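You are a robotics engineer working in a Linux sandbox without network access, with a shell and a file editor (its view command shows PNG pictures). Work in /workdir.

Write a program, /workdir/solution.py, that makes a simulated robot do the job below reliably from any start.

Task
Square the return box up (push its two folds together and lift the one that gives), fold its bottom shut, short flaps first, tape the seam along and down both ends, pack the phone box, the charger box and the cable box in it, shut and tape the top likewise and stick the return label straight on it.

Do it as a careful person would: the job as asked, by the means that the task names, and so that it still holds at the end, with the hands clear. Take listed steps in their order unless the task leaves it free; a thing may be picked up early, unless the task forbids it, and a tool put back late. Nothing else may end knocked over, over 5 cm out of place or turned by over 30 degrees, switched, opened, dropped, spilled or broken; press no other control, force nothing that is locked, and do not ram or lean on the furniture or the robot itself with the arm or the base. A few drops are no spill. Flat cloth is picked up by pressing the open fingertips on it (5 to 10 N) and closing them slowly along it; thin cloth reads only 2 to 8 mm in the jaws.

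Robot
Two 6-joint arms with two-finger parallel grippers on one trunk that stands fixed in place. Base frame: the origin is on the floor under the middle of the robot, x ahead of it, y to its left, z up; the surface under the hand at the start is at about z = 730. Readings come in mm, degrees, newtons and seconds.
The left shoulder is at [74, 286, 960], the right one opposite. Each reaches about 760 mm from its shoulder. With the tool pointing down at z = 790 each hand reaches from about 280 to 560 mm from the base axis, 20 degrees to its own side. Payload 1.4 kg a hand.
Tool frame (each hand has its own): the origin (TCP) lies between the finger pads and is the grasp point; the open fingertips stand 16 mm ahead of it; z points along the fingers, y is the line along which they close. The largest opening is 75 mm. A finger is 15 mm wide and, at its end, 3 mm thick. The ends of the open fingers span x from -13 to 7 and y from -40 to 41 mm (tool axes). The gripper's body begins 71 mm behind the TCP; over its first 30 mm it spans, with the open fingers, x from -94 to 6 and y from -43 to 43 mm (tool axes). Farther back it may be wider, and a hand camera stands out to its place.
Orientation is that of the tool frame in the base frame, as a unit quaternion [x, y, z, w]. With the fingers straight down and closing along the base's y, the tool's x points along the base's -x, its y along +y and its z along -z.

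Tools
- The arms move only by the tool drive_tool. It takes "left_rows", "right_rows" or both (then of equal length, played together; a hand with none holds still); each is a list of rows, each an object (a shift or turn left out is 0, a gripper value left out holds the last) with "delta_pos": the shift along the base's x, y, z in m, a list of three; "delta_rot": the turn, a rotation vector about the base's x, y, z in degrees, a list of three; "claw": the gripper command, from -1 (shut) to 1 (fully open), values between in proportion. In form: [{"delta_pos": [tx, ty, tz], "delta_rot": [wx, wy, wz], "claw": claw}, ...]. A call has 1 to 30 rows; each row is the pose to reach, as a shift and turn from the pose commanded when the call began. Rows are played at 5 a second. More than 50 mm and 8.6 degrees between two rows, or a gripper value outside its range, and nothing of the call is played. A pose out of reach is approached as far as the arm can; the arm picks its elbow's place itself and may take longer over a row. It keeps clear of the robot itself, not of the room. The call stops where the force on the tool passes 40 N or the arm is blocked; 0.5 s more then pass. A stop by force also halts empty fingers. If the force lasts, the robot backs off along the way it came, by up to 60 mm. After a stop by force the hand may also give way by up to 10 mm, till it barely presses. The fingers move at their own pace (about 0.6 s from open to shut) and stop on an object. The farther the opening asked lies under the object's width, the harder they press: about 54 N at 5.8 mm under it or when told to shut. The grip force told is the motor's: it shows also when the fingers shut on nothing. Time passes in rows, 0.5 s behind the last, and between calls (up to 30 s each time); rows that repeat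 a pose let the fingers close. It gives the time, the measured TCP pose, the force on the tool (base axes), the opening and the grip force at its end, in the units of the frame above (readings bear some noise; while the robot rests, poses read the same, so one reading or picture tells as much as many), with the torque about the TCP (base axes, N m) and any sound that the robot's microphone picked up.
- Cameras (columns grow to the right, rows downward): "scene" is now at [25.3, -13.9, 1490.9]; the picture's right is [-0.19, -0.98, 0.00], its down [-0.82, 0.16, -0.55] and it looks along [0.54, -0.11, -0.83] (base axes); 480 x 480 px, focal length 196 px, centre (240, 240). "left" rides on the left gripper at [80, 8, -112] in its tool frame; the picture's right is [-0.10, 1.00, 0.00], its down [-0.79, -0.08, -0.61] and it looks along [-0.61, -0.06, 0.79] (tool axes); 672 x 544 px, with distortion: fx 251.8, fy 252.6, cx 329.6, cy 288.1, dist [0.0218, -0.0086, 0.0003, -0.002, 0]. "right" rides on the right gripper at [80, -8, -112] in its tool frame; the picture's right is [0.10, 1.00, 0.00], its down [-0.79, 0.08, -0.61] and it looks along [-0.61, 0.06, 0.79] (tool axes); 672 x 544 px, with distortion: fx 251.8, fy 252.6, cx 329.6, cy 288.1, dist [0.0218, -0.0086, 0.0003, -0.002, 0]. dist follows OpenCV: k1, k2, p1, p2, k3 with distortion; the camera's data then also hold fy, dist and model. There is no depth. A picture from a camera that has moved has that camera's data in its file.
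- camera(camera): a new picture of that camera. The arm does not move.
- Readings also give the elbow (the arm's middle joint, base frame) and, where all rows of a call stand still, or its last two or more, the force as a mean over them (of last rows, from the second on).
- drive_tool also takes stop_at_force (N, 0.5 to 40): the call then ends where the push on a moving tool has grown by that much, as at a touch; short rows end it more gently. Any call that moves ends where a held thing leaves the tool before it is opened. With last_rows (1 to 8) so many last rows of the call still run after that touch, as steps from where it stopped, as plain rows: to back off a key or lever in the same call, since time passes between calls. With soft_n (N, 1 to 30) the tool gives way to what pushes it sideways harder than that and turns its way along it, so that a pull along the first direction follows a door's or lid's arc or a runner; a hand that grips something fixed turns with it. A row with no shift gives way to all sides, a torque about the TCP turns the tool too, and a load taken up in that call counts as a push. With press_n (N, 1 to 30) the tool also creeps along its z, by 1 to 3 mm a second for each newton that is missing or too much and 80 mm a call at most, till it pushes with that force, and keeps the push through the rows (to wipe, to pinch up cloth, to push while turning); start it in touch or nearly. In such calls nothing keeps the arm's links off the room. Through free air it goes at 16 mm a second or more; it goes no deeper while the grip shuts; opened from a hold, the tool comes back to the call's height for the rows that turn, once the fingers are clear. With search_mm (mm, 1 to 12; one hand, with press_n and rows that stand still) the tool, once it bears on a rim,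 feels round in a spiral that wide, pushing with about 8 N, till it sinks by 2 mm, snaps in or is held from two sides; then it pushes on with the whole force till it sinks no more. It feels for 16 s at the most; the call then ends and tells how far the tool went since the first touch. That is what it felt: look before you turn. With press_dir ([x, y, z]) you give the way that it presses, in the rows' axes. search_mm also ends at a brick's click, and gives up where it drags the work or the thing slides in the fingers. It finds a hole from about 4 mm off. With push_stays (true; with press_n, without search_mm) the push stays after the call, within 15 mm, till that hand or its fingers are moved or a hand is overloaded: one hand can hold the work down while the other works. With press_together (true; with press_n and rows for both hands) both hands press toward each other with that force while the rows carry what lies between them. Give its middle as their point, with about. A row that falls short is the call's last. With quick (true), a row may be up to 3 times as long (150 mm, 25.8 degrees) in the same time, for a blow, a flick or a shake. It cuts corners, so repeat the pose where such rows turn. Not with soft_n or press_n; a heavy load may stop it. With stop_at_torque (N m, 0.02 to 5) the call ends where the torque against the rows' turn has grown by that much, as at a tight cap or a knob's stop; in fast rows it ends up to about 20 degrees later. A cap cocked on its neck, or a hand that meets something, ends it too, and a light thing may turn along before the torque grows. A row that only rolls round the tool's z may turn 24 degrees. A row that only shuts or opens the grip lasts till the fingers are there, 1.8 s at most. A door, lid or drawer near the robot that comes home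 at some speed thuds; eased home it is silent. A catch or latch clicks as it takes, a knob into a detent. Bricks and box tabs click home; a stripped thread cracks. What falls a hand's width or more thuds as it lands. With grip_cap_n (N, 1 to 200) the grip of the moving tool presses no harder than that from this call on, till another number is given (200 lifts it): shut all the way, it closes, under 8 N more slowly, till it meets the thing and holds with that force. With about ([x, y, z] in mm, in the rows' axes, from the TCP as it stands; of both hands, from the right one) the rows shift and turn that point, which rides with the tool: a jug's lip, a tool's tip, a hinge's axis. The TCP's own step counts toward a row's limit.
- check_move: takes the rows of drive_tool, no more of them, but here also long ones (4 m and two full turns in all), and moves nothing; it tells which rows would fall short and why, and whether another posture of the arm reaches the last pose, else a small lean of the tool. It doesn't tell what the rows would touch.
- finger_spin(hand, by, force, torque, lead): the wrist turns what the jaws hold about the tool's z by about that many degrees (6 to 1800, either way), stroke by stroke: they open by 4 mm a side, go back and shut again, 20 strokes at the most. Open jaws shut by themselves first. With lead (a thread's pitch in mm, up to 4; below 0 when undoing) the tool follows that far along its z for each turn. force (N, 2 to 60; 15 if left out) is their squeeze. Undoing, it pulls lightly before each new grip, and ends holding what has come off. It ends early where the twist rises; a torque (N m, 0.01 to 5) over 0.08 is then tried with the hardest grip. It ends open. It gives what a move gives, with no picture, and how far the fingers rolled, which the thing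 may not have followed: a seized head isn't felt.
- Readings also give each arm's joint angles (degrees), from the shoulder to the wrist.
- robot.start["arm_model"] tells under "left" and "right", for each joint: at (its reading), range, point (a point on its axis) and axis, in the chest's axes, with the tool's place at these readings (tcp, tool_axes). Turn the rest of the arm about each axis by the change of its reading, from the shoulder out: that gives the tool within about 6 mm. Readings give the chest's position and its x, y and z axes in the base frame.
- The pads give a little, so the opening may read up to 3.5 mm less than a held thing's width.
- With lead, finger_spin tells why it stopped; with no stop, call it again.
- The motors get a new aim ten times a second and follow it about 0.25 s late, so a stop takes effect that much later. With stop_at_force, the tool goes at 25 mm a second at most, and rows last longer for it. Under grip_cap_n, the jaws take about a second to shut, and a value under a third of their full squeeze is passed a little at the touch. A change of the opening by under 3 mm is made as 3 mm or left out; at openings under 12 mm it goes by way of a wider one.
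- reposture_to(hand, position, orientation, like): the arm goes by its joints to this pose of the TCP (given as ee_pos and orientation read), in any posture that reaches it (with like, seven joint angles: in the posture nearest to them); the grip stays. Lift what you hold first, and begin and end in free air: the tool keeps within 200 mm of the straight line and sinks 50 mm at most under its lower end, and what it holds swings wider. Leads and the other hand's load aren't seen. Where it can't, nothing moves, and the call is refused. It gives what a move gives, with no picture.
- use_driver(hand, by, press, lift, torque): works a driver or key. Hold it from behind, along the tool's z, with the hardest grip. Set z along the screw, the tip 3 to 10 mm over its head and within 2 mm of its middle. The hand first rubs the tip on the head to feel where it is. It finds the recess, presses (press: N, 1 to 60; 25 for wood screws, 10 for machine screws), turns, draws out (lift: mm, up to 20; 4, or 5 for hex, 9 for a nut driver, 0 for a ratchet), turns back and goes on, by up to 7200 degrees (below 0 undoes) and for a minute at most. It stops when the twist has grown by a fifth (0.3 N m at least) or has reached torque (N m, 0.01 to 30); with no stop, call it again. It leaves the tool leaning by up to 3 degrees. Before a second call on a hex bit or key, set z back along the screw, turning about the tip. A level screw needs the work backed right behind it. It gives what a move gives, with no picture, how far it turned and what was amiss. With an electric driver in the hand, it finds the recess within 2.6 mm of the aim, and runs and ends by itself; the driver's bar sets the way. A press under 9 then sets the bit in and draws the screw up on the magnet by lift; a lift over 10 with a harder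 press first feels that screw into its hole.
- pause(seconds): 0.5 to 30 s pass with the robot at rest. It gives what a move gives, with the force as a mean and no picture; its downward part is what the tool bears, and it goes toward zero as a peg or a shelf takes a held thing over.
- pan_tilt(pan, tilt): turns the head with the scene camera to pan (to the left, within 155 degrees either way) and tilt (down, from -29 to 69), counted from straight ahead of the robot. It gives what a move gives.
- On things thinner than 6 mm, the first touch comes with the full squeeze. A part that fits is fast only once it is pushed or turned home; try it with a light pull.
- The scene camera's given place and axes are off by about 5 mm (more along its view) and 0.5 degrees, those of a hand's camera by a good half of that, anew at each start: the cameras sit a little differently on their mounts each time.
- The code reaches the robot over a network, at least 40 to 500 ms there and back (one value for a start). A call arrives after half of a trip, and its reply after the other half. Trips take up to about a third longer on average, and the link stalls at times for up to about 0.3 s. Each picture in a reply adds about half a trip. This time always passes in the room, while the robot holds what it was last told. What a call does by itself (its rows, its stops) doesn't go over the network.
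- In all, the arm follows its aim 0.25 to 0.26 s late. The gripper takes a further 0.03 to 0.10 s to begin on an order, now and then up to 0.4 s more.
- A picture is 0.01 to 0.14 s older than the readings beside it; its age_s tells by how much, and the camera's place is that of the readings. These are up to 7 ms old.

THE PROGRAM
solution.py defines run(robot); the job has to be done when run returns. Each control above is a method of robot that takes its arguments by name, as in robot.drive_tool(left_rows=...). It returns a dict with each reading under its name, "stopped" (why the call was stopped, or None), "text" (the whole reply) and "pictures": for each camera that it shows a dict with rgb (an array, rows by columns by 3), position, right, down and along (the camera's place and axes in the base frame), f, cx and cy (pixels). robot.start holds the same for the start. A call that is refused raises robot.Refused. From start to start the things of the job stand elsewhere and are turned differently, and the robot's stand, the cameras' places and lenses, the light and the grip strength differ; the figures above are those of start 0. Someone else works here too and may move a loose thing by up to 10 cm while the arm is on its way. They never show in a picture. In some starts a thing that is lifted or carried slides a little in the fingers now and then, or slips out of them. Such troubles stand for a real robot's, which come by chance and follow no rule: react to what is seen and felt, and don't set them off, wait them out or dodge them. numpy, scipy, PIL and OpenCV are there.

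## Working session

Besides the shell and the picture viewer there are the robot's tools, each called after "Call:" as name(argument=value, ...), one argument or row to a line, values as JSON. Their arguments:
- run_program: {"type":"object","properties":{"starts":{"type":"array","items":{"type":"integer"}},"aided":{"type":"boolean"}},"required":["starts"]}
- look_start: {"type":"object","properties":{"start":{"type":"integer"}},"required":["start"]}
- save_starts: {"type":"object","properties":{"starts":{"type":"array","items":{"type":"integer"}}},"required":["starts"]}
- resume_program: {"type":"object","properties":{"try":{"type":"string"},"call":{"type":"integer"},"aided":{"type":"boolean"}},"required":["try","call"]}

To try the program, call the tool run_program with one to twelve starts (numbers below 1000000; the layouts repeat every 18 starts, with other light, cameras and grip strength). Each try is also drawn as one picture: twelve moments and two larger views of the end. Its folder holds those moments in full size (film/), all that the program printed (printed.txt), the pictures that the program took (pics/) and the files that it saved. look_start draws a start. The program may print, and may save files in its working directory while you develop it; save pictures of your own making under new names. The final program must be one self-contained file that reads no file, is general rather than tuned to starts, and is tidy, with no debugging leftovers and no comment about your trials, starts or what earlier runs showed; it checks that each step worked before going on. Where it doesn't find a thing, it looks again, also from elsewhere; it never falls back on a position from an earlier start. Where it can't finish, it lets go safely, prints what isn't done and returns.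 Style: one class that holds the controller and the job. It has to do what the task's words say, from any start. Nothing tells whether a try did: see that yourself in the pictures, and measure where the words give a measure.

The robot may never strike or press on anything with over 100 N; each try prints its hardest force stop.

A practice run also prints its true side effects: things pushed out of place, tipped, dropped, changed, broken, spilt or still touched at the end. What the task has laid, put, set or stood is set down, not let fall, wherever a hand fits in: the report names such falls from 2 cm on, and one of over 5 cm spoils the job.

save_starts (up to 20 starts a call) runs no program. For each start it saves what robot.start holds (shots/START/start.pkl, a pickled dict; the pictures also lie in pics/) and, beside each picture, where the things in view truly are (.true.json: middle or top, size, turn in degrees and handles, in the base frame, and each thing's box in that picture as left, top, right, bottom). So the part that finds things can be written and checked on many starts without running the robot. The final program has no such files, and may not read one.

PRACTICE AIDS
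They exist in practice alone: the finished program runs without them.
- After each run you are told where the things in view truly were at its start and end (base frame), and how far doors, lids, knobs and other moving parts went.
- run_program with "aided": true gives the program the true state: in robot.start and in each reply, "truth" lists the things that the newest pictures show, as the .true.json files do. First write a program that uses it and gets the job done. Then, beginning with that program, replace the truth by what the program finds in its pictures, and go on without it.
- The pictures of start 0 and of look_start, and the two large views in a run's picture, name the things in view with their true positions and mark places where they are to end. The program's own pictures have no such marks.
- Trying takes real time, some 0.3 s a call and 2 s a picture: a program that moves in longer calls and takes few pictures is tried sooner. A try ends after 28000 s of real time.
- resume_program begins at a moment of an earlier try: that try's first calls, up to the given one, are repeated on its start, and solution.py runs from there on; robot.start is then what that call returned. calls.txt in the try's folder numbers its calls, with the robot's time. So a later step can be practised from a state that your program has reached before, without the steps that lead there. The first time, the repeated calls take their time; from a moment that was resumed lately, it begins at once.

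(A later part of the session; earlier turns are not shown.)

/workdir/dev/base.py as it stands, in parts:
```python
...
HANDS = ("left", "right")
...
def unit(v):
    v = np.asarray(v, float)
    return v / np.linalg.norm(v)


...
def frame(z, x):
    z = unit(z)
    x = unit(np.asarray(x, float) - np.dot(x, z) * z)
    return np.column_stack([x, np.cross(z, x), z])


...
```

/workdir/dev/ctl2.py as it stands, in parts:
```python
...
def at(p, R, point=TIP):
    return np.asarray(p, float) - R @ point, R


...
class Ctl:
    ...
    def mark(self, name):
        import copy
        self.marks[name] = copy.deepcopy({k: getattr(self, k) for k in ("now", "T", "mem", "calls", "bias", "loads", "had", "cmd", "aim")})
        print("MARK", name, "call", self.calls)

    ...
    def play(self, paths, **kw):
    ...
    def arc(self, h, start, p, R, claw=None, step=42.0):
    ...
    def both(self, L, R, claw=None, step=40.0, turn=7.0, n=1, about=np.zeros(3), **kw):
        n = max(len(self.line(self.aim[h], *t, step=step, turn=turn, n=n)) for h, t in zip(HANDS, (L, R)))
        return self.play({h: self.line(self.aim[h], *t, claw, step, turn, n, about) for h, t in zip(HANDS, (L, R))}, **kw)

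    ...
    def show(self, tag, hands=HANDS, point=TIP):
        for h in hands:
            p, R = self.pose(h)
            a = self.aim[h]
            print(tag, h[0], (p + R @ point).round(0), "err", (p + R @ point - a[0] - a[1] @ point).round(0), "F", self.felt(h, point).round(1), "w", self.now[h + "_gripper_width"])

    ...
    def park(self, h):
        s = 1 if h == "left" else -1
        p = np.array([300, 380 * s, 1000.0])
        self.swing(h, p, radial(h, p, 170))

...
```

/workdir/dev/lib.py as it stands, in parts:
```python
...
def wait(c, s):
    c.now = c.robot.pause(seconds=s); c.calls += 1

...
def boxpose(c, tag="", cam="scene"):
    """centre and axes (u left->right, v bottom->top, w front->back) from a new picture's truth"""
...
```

Call:
resume_program(
  try="019_start7",
  call=56,
  aided=true,
)

```text
start 7: the program ran to its end; ended at 139 s after 24 calls; force stops 0; side effects: none; picture: runs/035_start7/film.png
truly, at the start (base frame, mm): return box middle [505.0, -211.0, 732.0], turned -106.0 degrees; phone box middle [645.0, 193.0, 745.0], turned 156.0 degrees; return box inside top [467.0, -199.0, 803.0], turned -106.0 degrees; charger box middle [359.0, 53.0, 747.0], turned -37.0 degrees; cable box middle [525.0, 16.0, 743.0], turned -146.0 degrees; return label middle [647.0, 22.0, 805.0], turned -92.0 degrees; return box front bottom flap middle [427.0, -188.0, 732.0], turned to 0.0 degrees (shut 90.0, open 0.0); return box left bottom flap middle [438.0, -165.0, 738.0], turned to 0.0 degrees (shut 90.0, open 0.0); return box back bottom flap middle [388.0, -322.0, 741.0], turned to 0.0 degrees (shut 90.0, open 0.0); return box left wall middle [512.0, -187.0, 738.0], turned to 2.0 degrees (shut 90.0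, open 0.0); return box back wall middle [466.0, -345.0, 741.0], turned to 178.0 degrees (shut 90.0, open 0.0); return box left top flap middle [587.0, -209.0, 738.0], turned to 0.0 degrees (shut 90.0, open 0.0); return box front top flap middle [583.0, -234.0, 732.0], turned to 0.0 degrees (shut 90.0, open 0.0); return box back top flap middle [544.0, -368.0, 741.0], turned to 0.0 degrees (shut 90.0, open 0.0); label feeder middle [673.0, 21.0, 767.0], turned -92.0 degrees
truly, at the end (base frame, mm): return box middle [319.0, -31.0, 846.0], turned -90.0 degrees; phone box middle [645.0, 193.0, 745.0], turned 156.0 degrees; return box inside top [391.0, -31.0, 886.0], turned -90.0 degrees; charger box middle [302.0, 298.0, 747.0], turned 0.0 degrees; cable box middle [503.0, 304.0, 743.0], turned 89.0 degrees; return label middle [647.0, 22.0, 805.0], turned -92.0 degrees; return box right bottom flap middle [386.0, -148.0, 924.0], turned to -0.3 degrees (shut 90.0, open 0.0); return box right wall middle [387.0, -148.0, 846.0], turned to 73.5 degrees (shut 90.0, open 0.0); return box right top flap middle [386.0, -148.0, 769.0], turned to 0.1 degrees (shut 90.0, open 0.0); return box left bottom flap middle [389.0, 46.0, 924.0], turned to 0.0 degrees (shut 90.0, open 0.0); return box back bottom flap middle [456.0, -71.0, 928.0], turned to 1.2 degrees (shut 90.0, open 0.0); return box front bottom flap middle [319.0, -31.0, 928.0], turned to 0.1 degrees (shut 90.0, open 0.0); return box left wall middle [389.0, 46.0, 846.0], turned to 73.5 degrees (shut 90.0, open 0.0); return box back wall middle [457.0, -71.0, 846.0], turned to 106.5 degrees (shut 90.0, open 0.0); red tape gun middle [504.0, -579.0, 759.0], turned -5.0 degrees; return box left top flap middle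 [389.0, 46.0, 769.0], turned to 0.0 degrees (shut 90.0, open 0.0)
truly, parts that move: return box front bottom flap turns from 90 (shut) to 0 (open) degrees: 0 at the start, 0 to 0.1 on the way, 0.1 at the end; return box left bottom flap turns from 90 (shut) to 0 (open) degrees: 0 at the start, 0 to 0 on the way, 0 at the end; return box back bottom flap turns from 90 (shut) to 0 (open) degrees: 0 at the start, -20.9 to 11 on the way, 1.2 at the end; return box left wall turns from 90 (shut) to 0 (open) degrees: 2 at the start, 2 to 85.2 on the way, 73.5 at the end; return box back wall turns from 90 (shut) to 0 (open) degrees: 178 at the start, 94.8 to 178 on the way, 106.5 at the end; return box left top flap turns from 90 (shut) to 0 (open) degrees: 0 at the start, 0 to 0 on the way, 0 at the end; return box front top flap turns from 90 (shut) to 0 (open) degrees: 0 at the start, 0 to 5.7 on the way, 5.7 at the end; return box back top flap turns from 90 (shut) to 0 (open) degrees: 0 at the start, 0 to 5.9 on the way, 0.7 at the end
start #59 [417.  21. 803.] u az -93 el -1 v [ 1.   -0.06  0.  ] walls 85 95 85 bot lrfb 0 0 ? 0 top 0 0 ? 0
in r [319.  28. 883.] err [-2.  1.  4.] F [-2.6 -0.7  1.1] w 56.1
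in #62 [417.  21. 803.] u az -94 el -2 v [ 1.   -0.06  0.  ] walls 85 95 85 bot lrfb 0 0 0 0 top 0 0 ? 0
grip r [332.  25. 944.] err [ 4. -1.  8.] F [ 0.8 -0.2  2.1] w 3.0
held #64 [416.  24. 820.] u az -95 el -2 v [ 0.97 -0.08 -0.22] walls 83 97 83 bot lrfb 0 0 0 -21 top 0 0 6 0
hang #66 [386.  32. 857.] u az -96 el -2 v [ 0.79 -0.06 -0.61] walls 82 98 82 bot lrfb 0 0 0 -8 top 0 0 ? 0
over #68 [314. -55. 865.] u az -94 el -1 v [ 0.38 -0.02 -0.93] walls 70 110 70 bot lrfb 0 0 0 -9 top 0 0 ? 0
a6 #70 [313. -56. 861.] u az -94 el -1 v [ 0.34 -0.01 -0.94] walls 72 108 72 bot lrfb 0 0 0 -7 top 0 0 ? 0
a14 #72 [333. -56. 858.] u az -94 el -1 v [ 0.2  -0.01 -0.98] walls 73 107 73 bot lrfb 0 0 0 -1 top 0 0 ? 0
a23 #74 [356. -55. 851.] u az -93 el -0 v [ 0.07 -0.   -1.  ] walls 73 107 73 bot lrfb 0 0 0 5 top 0 0 ? 0
a33 #76 [387. -56. 849.] u az -93 el 0 v [-0.05  0.   -1.  ] walls 74 106 74 bot lrfb 0 0 0 11 top 0 0 ? 6
stood #80 [387. -55. 846.] u az -93 el -1 v [ 0.    0.01 -1.  ] walls 74 106 74 bot lrfb 0 0 0 1 top 0 0 ? ?
MARK standing call 80
```

```bash
cd /workdir/dev; cat >> lib.py <<'E'

def standing(c, tag="box"):
    """middle, direction of the long walls (to the right), of the short walls (away) and the rim's height"""
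    m, K = boxpose(c, tag)
    T = c.T
    ax = lambda *ns: next(np.array(T[n]["axis"]) * [1, 1, 0] for n in ns if n in T)
    e = "bottom" if K[2, 1] < 0 else "top"
    u = unit(ax("back %s flap" % e, "front %s flap" % e)); w = unit(ax("right %s flap" % e, "left %s flap" % e))
    u, w = u * -np.sign(u[1]), w * np.sign(w[0])
    m = np.mean([T["%s %s flap" % (s, e)]["pivot"] for s in ("left", "right")], axis=0)
    return m, u, w

def shorts(c, m, u, w, angles, rho=52, tilt=22):
    n = np.cross(w, Z)
    def hands(a, out=0):
        a = np.radians(a)
        P = []
        for s in (-1, 1):
            t = np.radians(tilt)
            R = frame(-Z * np.cos(t) - s * n * np.sin(t), -w)
            d, nn = -s * n * np.sin(a) + Z * np.cos(a), s * n * np.cos(a) + Z * np.sin(a)
            P.append(at(m + s * 95 * u - 38 * w + rho * d + (6 + out) * nn, R))
        return P
    L, R = hands(0, 30)
    c.play({"left": c.arc("left", c.aim["left"], *L, -1), "right": c.arc("right", c.aim["right"], *R, -1)})
    a0 = 0
    c.both(*hands(0, 3), step=10)
    for a, hold in angles:
        if hold < 0:
            a0 = a
            c.both(*hands(a, 3), step=15); boxpose(c, "back to %d" % a); continue
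        rows = [hands(k) for k in np.arange(a0, a + (.1 if a > a0 else -.1), 5 if a > a0 else -5)]
        c.play({h: [r[i] + (None,) for r in rows] for i, h in enumerate(HANDS)})
        if hold: wait(c, hold)
        c.show("a%d" % a, ["right"]); boxpose(c, "a%d" % a)
        a0 = a
    return hands
E
cat > e18.py <<'E'

START, RESUME = 7, ("035_start7", "standing")

def go(c, robot):
    m, u, w = standing(c)
    print(m, u, w)
    shorts(c, m, u, w, [(45, 0), (0, 0), (90, 0), (20, 0), (120, 0), (50, 0), (120, 10), (50, 0), (145, 0), (60, 0)])
    c.both((c.aim["left"][0] + 70 * Z, c.aim["left"][1]), (c.aim["right"][0] + 70 * Z, c.aim["right"][1]))
    c.park("left"); c.park("right")
    boxpose(c, "free")
    c.mark("shorts")
E
./mk e18.py
```

```text
calls 15 OK
```

Call:
resume_program(
  try="035_start7",
  call=80,
  aided=true,
)

```text
start 7: the program ran to its end; ended at 204 s after 28 calls; force stops 0; side effects: none; picture: runs/036_start7/film.png
truly, at the start (base frame, mm): return box middle [505.0, -211.0, 732.0], turned -106.0 degrees; phone box middle [645.0, 193.0, 745.0], turned 156.0 degrees; return box inside top [467.0, -199.0, 803.0], turned -106.0 degrees; charger box middle [359.0, 53.0, 747.0], turned -37.0 degrees; cable box middle [525.0, 16.0, 743.0], turned -146.0 degrees; return label middle [647.0, 22.0, 805.0], turned -92.0 degrees; return box front bottom flap middle [427.0, -188.0, 732.0], turned to 0.0 degrees (shut 90.0, open 0.0); return box left bottom flap middle [438.0, -165.0, 738.0], turned to 0.0 degrees (shut 90.0, open 0.0); return box back bottom flap middle [388.0, -322.0, 741.0], turned to 0.0 degrees (shut 90.0, open 0.0); return box left wall middle [512.0, -187.0, 738.0], turned to 2.0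 degrees (shut 90.0, open 0.0); return box back wall middle [466.0, -345.0, 741.0], turned to 178.0 degrees (shut 90.0, open 0.0); return box left top flap middle [587.0, -209.0, 738.0], turned to 0.0 degrees (shut 90.0, open 0.0); return box front top flap middle [583.0, -234.0, 732.0], turned to 0.0 degrees (shut 90.0, open 0.0); return box back top flap middle [544.0, -368.0, 741.0], turned to 0.0 degrees (shut 90.0, open 0.0); label feeder middle [673.0, 21.0, 767.0], turned -92.0 degrees
truly, at the end (base frame, mm): return box middle [319.0, -39.0, 846.0], turned -86.0 degrees; phone box middle [645.0, 193.0, 745.0], turned 156.0 degrees; return box inside top [390.0, -35.0, 886.0], turned -86.0 degrees; charger box middle [302.0, 298.0, 747.0], turned 0.0 degrees; cable box middle [503.0, 304.0, 743.0], turned 89.0 degrees; return label middle [647.0, 22.0, 805.0], turned -92.0 degrees; return box right wall middle [396.0, -135.0, 846.0], turned to 87.2 degrees (shut 90.0, open 0.0); return box right bottom flap middle [396.0, -101.0, 900.0], turned to 70.7 degrees (shut 90.0, open 0.0); return box right top flap middle [396.0, -135.0, 769.0], turned to 0.1 degrees (shut 90.0, open 0.0); return box front bottom flap middle [318.0, -39.0, 928.0], turned to -1.4 degrees (shut 90.0, open 0.0); return box left wall middle [385.0, 59.0, 846.0], turned to 87.2 degrees (shut 90.0, open 0.0); return box left bottom flap middle [385.0, 24.0, 898.0], turned to 74.0 degrees (shut 90.0, open 0.0); return box back bottom flap middle [463.0, -37.0, 928.0], turned to -1.6 degrees (shut 90.0, open 0.0); red tape gun middle [504.0, -579.0, 759.0], turned -5.0 degrees; return box left top flap middle [385.0, 59.0, 769.0], turned to 0.0 degrees (shut 90.0, open 0.0); return box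 back wall middle [462.0, -37.0, 846.0], turned to 92.8 degrees (shut 90.0, open 0.0)
truly, parts that move: return box front bottom flap turns from 90 (shut) to 0 (open) degrees: 0 at the start, -3.9 to 0.1 on the way, -1.4 at the end; return box left bottom flap turns from 90 (shut) to 0 (open) degrees: 0 at the start, 0 to 130.9 on the way, 74 at the end; return box back bottom flap turns from 90 (shut) to 0 (open) degrees: 0 at the start, -20.9 to 11 on the way, -1.6 at the end; return box left wall turns from 90 (shut) to 0 (open) degrees: 2 at the start, 2 to 87.2 on the way, 87.2 at the end; return box back wall turns from 90 (shut) to 0 (open) degrees: 178 at the start, 92.8 to 178 on the way, 92.8 at the end; return box left top flap turns from 90 (shut) to 0 (open) degrees: 0 at the start, 0 to 0 on the way, 0 at the end; return box front top flap turns from 90 (shut) to 0 (open) degrees: 0 at the start, -0.5 to 5.7 on the way, 0.8 at the end; return box back top flap turns from 90 (shut) to 0 (open) degrees: 0 at the start, 0 to 5.9 on the way, 1 at the end
box #81 [387. -55. 846.] u az -93 el -1 v [ 0.    0.01 -1.  ] walls 74 106 74 bot lrfb 0 0 0 1 top 0 0 ? ?
[387.5 -51.  888. ] [-0.01 -1.    0.  ] [ 0.96 -0.29 -0.  ]
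a45 r [ 352. -124.  930.] err [ -8. -20.   1.] F [-1.  -5.6  5. ] w 0.0
a45 #85 [389. -45. 846.] u az -92 el 0 v [ 0.  0. -1.] walls 73 107 73 bot lrfb 20 21 -4 -4 top 0 0 0 ?
a0 r [ 348. -139.  940.] err [-0.  1. -0.] F [-0.1  0.3 -0.6] w 0.0
a0 #87 [390. -46. 846.] u az -92 el 0 v [-0. -0. -1.] walls 73 107 73 bot lrfb 7 8 -2 -2 top 0 0 0 ?
a90 r [353. -92. 907.] err [-12.  -7.  13.] F [-2.6 -4.9  8.6] w 0.0
a90 #89 [393. -35. 846.] u az -90 el -0 v [-0.  0. -1.] walls 86 94 86 bot lrfb 70 70 -4 -4 top 0 0 0 ?
a20 r [ 356. -122.  938.] err [ 3.  1. -1.] F [ 0.3  0.5 -0.8] w 0.0
a20 #91 [393. -35. 846.] u az -90 el -0 v [-0.  0. -1.] walls 86 94 86 bot lrfb 36 36 -2 -2 top 0 0 0 ?
a120 r [363. -84. 878.] err [-1.  5. 11.] F [-1.  -1.1  4.5] w 0.0
a120 #93 [392. -37. 846.] u az -88 el -0 v [ 0.  0. -1.] walls 87 93 87 bot lrfb 110 107 -2 -2 top 0 0 0 ?
a50 r [359. -98. 924.] err [-2.  2. -2.] F [ 0.1  1.5 -1.3] w 0.0
a50 #95 [391. -37. 846.] u az -87 el -0 v [-0.  0. -1.] walls 87 93 87 bot lrfb 58 57 -2 -2 top 0 0 1 ?
a120 r [366. -85. 877.] err [ 2.  4. 10.] F [-0.6 -1.   3.9] w 0.0
a120 #98 [391. -37. 846.] u az -87 el -0 v [-0.  0. -1.] walls 87 93 87 bot lrfb 112 108 -1 -2 top 0 0 0 ?
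a50 r [359. -98. 923.] err [-1.  2. -3.] F [ 0.1  1.5 -1.7] w 0.0
a50 #100 [391. -38. 846.] u az -87 el -0 v [-0.  0. -1.] walls 87 93 87 bot lrfb 67 64 -1 -2 top 0 0 1 ?
a145 r [368. -90. 862.] err [ 8. 12. 13.] F [0.2 1.  2.8] w 0.0
a145 #102 [391. -38. 846.] u az -87 el -0 v [-0.  0. -1.] walls 87 93 87 bot lrfb 131 126 -1 -2 top 0 0 1 ?
a60 r [361. -92. 917.] err [-1.  3. -3.] F [ 0.   1.6 -1.4] w 0.0
a60 #104 [391. -38. 846.] u az -88 el -0 v [-0.  0. -1.] walls 87 93 87 bot lrfb 74 71 -1 -2 top 0 0 1 ?
free #108 [390. -38. 846.] u az -87 el -0 v [ 0.  0. -1.] walls 87 93 87 bot lrfb 74 71 -1 -2 top 0 0 ? ?
MARK shorts call 108
```

```bash
cd /workdir/dev; ls -la; cat mk; cat base.py; cat ctl2.py
```

```text
total 172
drwxr-xr-x 2 agent agent  4096 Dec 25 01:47 .
drwxr-xr-x 8 agent agent  4096 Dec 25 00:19 ..
-rw-r--r-- 1 agent agent  3262 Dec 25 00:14 base.py
-rw-r--r-- 1 agent agent  2088 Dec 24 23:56 camlib.py
-rw-r--r-- 1 agent agent  2507 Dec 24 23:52 ctl0.py
-rw-r--r-- 1 agent agent  6204 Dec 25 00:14 ctl1.py
-rw-r--r-- 1 agent agent  9664 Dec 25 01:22 ctl2.py
-rw-r--r-- 1 agent agent  2066 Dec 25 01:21 dry.py
-rw-r--r-- 1 agent agent  1311 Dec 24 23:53 e1.py
-rw-r--r-- 1 agent agent   586 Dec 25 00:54 e10.py
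-rw-r--r-- 1 agent agent   270 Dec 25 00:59 e11.py
-rw-r--r-- 1 agent agent  1209 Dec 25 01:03 e12.py
-rw-r--r-- 1 agent agent   223 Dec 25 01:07 e13.py
-rw-r--r-- 1 agent agent   582 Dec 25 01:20 e14.py
-rw-r--r-- 1 agent agent   402 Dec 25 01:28 e15.py
-rw-r--r-- 1 agent agent   622 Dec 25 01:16 e16.py
-rw-r--r-- 1 agent agent   197 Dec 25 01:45 e17.py
-rw-r--r-- 1 agent agent   416 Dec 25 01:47 e18.py
-rw-r--r-- 1 agent agent  1305 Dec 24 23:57 e2.py
-rw-r--r-- 1 agent agent  2257 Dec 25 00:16 e3.py
-rw-r--r-- 1 agent agent  3151 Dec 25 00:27 e4.py
-rw-r--r-- 1 agent agent  1168 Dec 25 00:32 e5.py
-rw-r--r-- 1 agent agent  1637 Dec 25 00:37 e6.py
-rw-r--r-- 1 agent agent  3231 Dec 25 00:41 e7.py
-rw-r--r-- 1 agent agent  1779 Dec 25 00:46 e8.py
-rw-r--r-- 1 agent agent   188 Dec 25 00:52 e9.py
-rw-r--r-- 1 agent agent  4484 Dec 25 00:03 edgefit.py
-rw-r--r-- 1 agent agent  1778 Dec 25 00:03 errmodel.py
-rw-r--r-- 1 agent agent  1664 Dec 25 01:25 geo.py
-rw-r--r-- 1 agent agent   978 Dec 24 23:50 kin.py
-rw-r--r-- 1 agent agent  2213 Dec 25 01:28 lay.py
-rw-r--r-- 1 agent agent   779 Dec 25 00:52 lg.py
-rw-r--r-- 1 agent agent 13455 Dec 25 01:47 lib.py
-rwxr-xr-x 1 agent agent    96 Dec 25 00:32 mk
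-rwxr-xr-x 1 agent agent   157 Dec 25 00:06 pr.sh
-rwxr-xr-x 1 agent agent   900 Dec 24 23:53 v.py
#!/bin/bash
cd /workdir/dev; cat base.py ctl2.py lib.py "$@" > ../solution.py; python3 dry.py 7
import numpy as np
import cv2
from scipy.spatial.transform import Rotation as Rot

np.set_printoptions(precision=2, suppress=True, linewidth=170)
HANDS = ("left", "right")
X, Y, Z = np.eye(3)
LIM = np.array([[-148, 173], [-88, 118], [2, 175], [-88, 88], [2, 178], [-118, 118]], float)


def unit(v):
    v = np.asarray(v, float)
    return v / np.linalg.norm(v)


def rot(axis, deg):
    return Rot.from_rotvec(unit(axis) * np.radians(deg)).as_matrix()


def rotvec(R):
    return np.degrees(Rot.from_matrix(R).as_rotvec())


def frame(z, x):
    z = unit(z)
    x = unit(np.asarray(x, float) - np.dot(x, z) * z)
    return np.column_stack([x, np.cross(z, x), z])


DOWN = frame(-Z, -X)


def ik(hand, p, R):
    """joint angles (6) as read, or None"""
    s = 1.0 if hand == "left" else -1.0
    w = np.asarray(p, float) - 166.3 * R[:, 2] - 44.0 * R[:, 0] - [60.0, 300.0 * s, 960.0]
    az = np.arctan2(w[1], w[0])
    e = np.array([np.cos(az), np.sin(az), 0.0])
    n = np.cross(Z, e)
    z = R[:, 2]
    side = np.arcsin(np.clip(z @ n, -1, 1))
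    pitch = np.arctan2(z @ e, z[2])
    if pitch < -np.pi / 4:
        pitch += 2 * np.pi
    r = w @ e - 20.0 - 74.0 * np.sin(pitch)
    h = w[2] - 74.0 * np.cos(pitch)
    a, b = 264.0, np.hypot(245.0, 60.0)
    c = (r * r + h * h - a * a - b * b) / (2 * a * b)
    if abs(c) > 1:
        return None
    bend = np.arccos(c)
    q2 = np.arctan2(r, h) - np.arctan2(b * np.sin(bend), a + b * np.cos(bend))
    q3 = bend + np.arctan2(60.0, 245.0)
    a6 = np.cos(pitch) * e - np.sin(pitch) * Z
    roll = np.arctan2(np.cross(a6, R[:, 0]) @ z, a6 @ R[:, 0])
    return np.degrees([-s * az, q2, q3, pitch - q2 - q3, np.pi / 2 + s * side, -s * roll])


def margin(hand, p, R):
    q = ik(hand, p, R)
    if q is None:
        return -99.0
    m = np.minimum(q - LIM[:, 0], LIM[:, 1] - q)
    m[2] = min(m[2], q[2] - 20)
    return m.min()


def fk_points(hand, q):
    s = 1.0 if hand == "left" else -1.0
    q = np.radians(q)
    az = -s * q[0]
    e = np.array([np.cos(az), np.sin(az), 0.0])
    n = np.cross(Z, e)
    d = lambda t: np.sin(t) * e + np.cos(t) * Z
    sh = np.array([60.0, 300.0 * s, 960.0]) + 20 * e
    el = sh + 264 * d(q[1])
    w5 = el + 245 * d(q[1] + q[2]) + 60 * d(q[1] + q[2] - np.pi / 2)
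    pitch = q[1] + q[2] + q[3]
    w = w5 + 74 * d(pitch)
    side = s * (q[4] - np.pi / 2)
    z = np.cos(side) * d(pitch) + np.sin(side) * n
    x = rot(z, np.degrees(-s * q[5])) @ d(pitch + np.pi / 2)
    return sh, el, w5, w, w + 166.3 * z + 44 * x, frame(z, x)


def radial(hand, p, pitch, roll=0.0):
    e = np.array(p, float) - [60.0, 300.0 if hand == "left" else -300.0, p[2]]
    e = unit(e)
    return frame(np.sin(np.radians(pitch)) * e + np.cos(np.radians(pitch)) * Z, -e - Z * (pitch < 170)) @ rot(Z, roll)


def axes(h, q):
    s = 1.0 if h == "left" else -1.0
    sh, el, w5, w, tcp, R = fk_points(h, q)
    az = np.radians(-s * q[0])
    n = np.array([-np.sin(az), np.cos(az), 0.0])
    return np.array([-s * Z, n, n, n, -s * unit(np.cross(n, w - w5)), -s * R[:, 2]]), np.array([[60, 300 * s, 960.0], sh, el, w5, w, w])


def torque(h, q, at, F, T=np.zeros(3)):
    a, o = axes(h, q)
    return (a * (np.cross(at - o, F) / 1000 + T)).sum(1)


STIFF = np.array([80, 80, 80, 10, 10, 10.0])

import pickle
OFFS = {7: {"left": [-0.86, 0.79, -2.13, 2.96, -1.07, -1.13], "right": [-0.38, -0.22, -0.5, 0.79, -0.41, -0.2]},
        6: {"left": [0.98, 1.17, -1.16, 1.09, 2.32, 0.89], "right": [-0.71, 1.89, -2.24, 3.15, 0.55, 0.77]}}
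TIP = np.array([-3.0, 0, 16])


def fk(h, q):
    return fk_points(h, q)[4:]


def blend(a, b, t):
    return a[0] + (b[0] - a[0]) * t, Rot.from_rotvec(np.radians(rotvec(b[1] @ a[1].T)) * t).as_matrix() @ a[1]


def at(p, R, point=TIP):
    return np.asarray(p, float) - R @ point, R


def dirn(az, el=0.0):
    az, el = np.radians([az, el])
    return np.array([np.cos(az) * np.cos(el), np.sin(az) * np.cos(el), np.sin(el)])


class Ctl:
    def __init__(self, robot, start=7, resume=None):
        self.robot = robot
        self.now = robot.start
        self.off = {h: np.array(OFFS[start][h]) for h in HANDS}
        self.T = {}
        self.log = []
        self.mem = {}
        self.calls = 0
        self.bias = {h: np.zeros(6) for h in HANDS}
        self.loads = {h: [] for h in HANDS}
        self.had = {h: [] for h in HANDS}
        self.marks = {}
        if resume:
            self.__dict__.update(pickle.load(open("/workdir/runs/%s/marks.pkl" % resume[0], "rb"))[resume[1]])
            if type(robot).__name__ == "Fake":
                robot.fake(self)
        else:
            self.cmd = {h: (self.read(h)[0], DOWN) for h in HANDS}
            self.aim = {h: self.pose(h) for h in HANDS}
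            self.note(robot.start)

    def mark(self, name):
        import copy
        self.marks[name] = copy.deepcopy({k: getattr(self, k) for k in ("now", "T", "mem", "calls", "bias", "loads", "had", "cmd", "aim")})
        print("MARK", name, "call", self.calls)

    def dump(self):
        pickle.dump(self.log, open("log.pkl", "wb"))
        pickle.dump(self.marks, open("marks.pkl", "wb"))

    def defl(self, h, q, p, R, loads):
        return np.degrees(sum((torque(h, q, p + R @ a, np.asarray(F, float)) for a, F in loads), np.zeros(6)) / STIFF)

    def settle(self, h, n=2, gain=1.0):
        for _ in range(n):
            self.bias[h] = self.bias[h] + gain * (ik(h, *self.aim[h]) - ik(h, *self.pose(h)))
            self.play({h: [self.aim[h] + (None,)] * 2})

    def note(self, r):
        for t in r.get("truth", []):
            self.T[t["name"].replace("return box ", "")] = t

    def read(self, h):
        return np.array(self.now[h + "_ee_pos"], float), Rot.from_quat(self.now[h + "_orientation"]).as_matrix()

    def pose(self, h):
        return fk(h, ik(h, *self.read(h)) + self.off[h])

    def force(self, h):
        return np.array(self.now[h + "_contact_force"], float)

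    def felt(self, h, point=TIP):
        """force on the point, from the joints' give"""
        q = ik(h, *self.read(h)); p, R = self.read(h)
        dq = np.radians(q - ik(h, *self.cmd[h]))
        J = np.array([torque(h, q, p + R @ point, e) for e in np.eye(3)]).T
        w = 1 / np.array([.5, .7, .7, .07, .07, .07])
        return np.linalg.lstsq(J * w[:, None], dq * STIFF * w, rcond=None)[0]

    def play(self, paths, **kw):
        n = max(len(v) for v in paths.values())
        paths = {h: v + [v[-1]] * (n - len(v)) for h, v in paths.items()}
        conv = {}
        for h, v in paths.items():
            conv[h] = []
            for k, row in enumerate(v):
                p, R, c = row[:3]
                q = ik(h, p, R)
                if q is None or margin(h, p, R) < -1:
                    raise RuntimeError("out of reach %s %s %s" % (h, p, q))
                t = min(1.0, (k + 1) / min(n, 4))
                d = self.defl(h, q, p, R, row[3]) if len(row) > 3 else t * self.defl(h, q, p, R, self.loads[h]) + (1 - t) * self.defl(h, q, p, R, self.had[h])
                conv[h].append(fk(h, q - self.off[h] + self.bias[h] - d) + (c,))
            if len(v[-1]) > 3:
                self.loads[h] = v[-1][3]
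            self.had[h] = list(self.loads[h])
        fine = {h: [] for h in conv}
        for k in range(n):
            prev = {h: v[k - 1] if k else self.cmd[h] for h, v in conv.items()}
            m = int(max(max(np.linalg.norm(v[k][0] - prev[h][0]) / 48, np.linalg.norm(rotvec(v[k][1] @ prev[h][1].T)) / 8.3) for h, v in conv.items())) + 1
            for h, v in conv.items():
                fine[h] += [blend(prev[h], v[k], (j + 1) / m) + (v[k][2],) for j in range(m)]
        for i in range(0, len(fine[h]), 30):
            args = {}
            for h, v in fine.items():
                p0, R0 = self.cmd[h]
                rows = []
                for p, R, c in v[i:i + 30]:
                    row = {"delta_pos": ((p - p0) / 1000).tolist(), "delta_rot": rotvec(R @ R0.T).tolist()}
                    if c is not None:
                        row["claw"] = float(c)
                    rows.append(row)
                args[h + "_rows"] = rows
            self.now = self.robot.drive_tool(**args, **kw)
            self.calls += 1
            for h, v in fine.items():
                self.cmd[h] = v[i:i + 30][-1][:2]
            self.log.append(({h: ik(h, *self.cmd[h]) for h in HANDS}, {k: v for k, v in self.now.items() if k not in ("pictures", "truth")}))
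            extra = [l for l in self.now["text"].split("\n") if l.split(":")[0] not in self.now]
            if extra:
                print("TEXT", extra)
            for k in self.now:
                if "sound" in k or "heard" in k:
                    print(k, self.now[k])
            if self.now["stopped"]:
                print("STOPPED", self.now["stopped"])
                for h in paths:
                    self.cmd[h] = self.read(h)
                    self.aim[h] = self.pose(h)
                return False
        for h in paths:
            self.aim[h] = paths[h][-1][:2]
            if np.linalg.norm(self.read(h)[0] - self.cmd[h][0]) > 22 and np.linalg.norm(self.force(h)) < 4 and not self.loads[h]:
                raise RuntimeError("fell short %s at %s wanted %s" % (h, self.read(h)[0], self.cmd[h][0]))
        return True

    def line(self, start, p, R=None, claw=None, step=40.0, turn=7.0, n=1, about=np.zeros(3)):
        p0, R0 = start[:2]
        p = np.asarray(p, float)
        R = R0 if R is None else R
        w = rotvec(R @ R0.T)
        n = max(n, int(np.ceil(max(np.linalg.norm(p - p0) / step, np.linalg.norm(w) / turn))))
        a0, a1 = p0 + R0 @ about, p + R @ about
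        out = []
        for k in range(1, n + 1):
            Rk = Rot.from_rotvec(np.radians(w) * k / n).as_matrix() @ R0
            out.append((a0 + (a1 - a0) * k / n - Rk @ about, Rk, claw))
        return out

    def arc(self, h, start, p, R, claw=None, step=42.0):
        q0, q1 = ik(h, *start[:2]), ik(h, p, R)
        if q1 is None:
            raise RuntimeError("out of reach %s %s" % (h, p))
        n = 1
        while True:
            P = [fk(h, q0 + (q1 - q0) * k / n) for k in range(n + 1)]
            if all(np.linalg.norm(a[0] - b[0]) < step and np.linalg.norm(rotvec(a[1] @ b[1].T)) < 7.5 for a, b in zip(P, P[1:])):
                return [x + (claw,) for x in P[1:]]
            n += 1

    def go(self, h, p, R=None, claw=None, step=40.0, turn=7.0, n=1, about=np.zeros(3), **kw):
        return self.play({h: self.line(self.aim[h], p, R, claw, step, turn, n, about)}, **kw)

    def by(self, h, d, **kw):
        return self.go(h, self.aim[h][0] + d, **kw)

    def both(self, L, R, claw=None, step=40.0, turn=7.0, n=1, about=np.zeros(3), **kw):
        n = max(len(self.line(self.aim[h], *t, step=step, turn=turn, n=n)) for h, t in zip(HANDS, (L, R)))
        return self.play({h: self.line(self.aim[h], *t, claw, step, turn, n, about) for h, t in zip(HANDS, (L, R))}, **kw)

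    def swing(self, h, p, R, claw=None, step=42.0):
        return self.play({h: self.arc(h, self.aim[h], np.asarray(p, float), R, claw, step)})

    def grip(self, h, claw, n=4, **kw):
        return self.play({h: [self.aim[h] + (claw,)] * n}, **kw)

    def show(self, tag, hands=HANDS, point=TIP):
        for h in hands:
            p, R = self.pose(h)
            a = self.aim[h]
            print(tag, h[0], (p + R @ point).round(0), "err", (p + R @ point - a[0] - a[1] @ point).round(0), "F", self.felt(h, point).round(1), "w", self.now[h + "_gripper_width"])

    def look_pose(self, h, cam, target, up=Z, off=20):
        R = frame(np.array(target, float) - cam, -np.asarray(up, float)) @ rot(Y, off)
        return np.array(cam, float) - R @ [80, 8 if h == "left" else -8, -112], R

    def snap(self, name):
        r = self.robot.camera(camera=name)
        self.calls += 1
        self.note(r)
        return r

    def state(self, tag="", cam="scene"):
        old, self.T = self.T, {}
        self.snap(cam)
        g = lambda n: "%s" % int(self.T[n]["now"]) if n in self.T else "?"
        b = self.T.get("inside", {})
        f = self.T.get("return box", {})
        print(tag, "#%d" % self.calls, "in", b.get("top"), b.get("yaw"), "front", f.get("centre"), f.get("yaw"), f.get("tilt"), "walls", g("left wall"), g("back wall"), g("right wall"),
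              "bot lrfb", *[g(s + " bottom flap") for s in ("left", "right", "front", "back")], "top", *[g(s + " top flap") for s in ("left", "right", "front", "back")])
        self.T = {**old, **self.T}

    def park(self, h):
        s = 1 if h == "left" else -1
        p = np.array([300, 380 * s, 1000.0])
        self.swing(h, p, radial(h, p, 170))

    def best(self, h, p, z, xs):
        """the roll with the most room"""
        return max((frame(z, x) for x in xs), key=lambda R: margin(h, *at(p, R)))


def run(robot):
    c = Ctl(robot, START, RESUME)
    try:
        go(c, robot)
    finally:
        c.dump()
```

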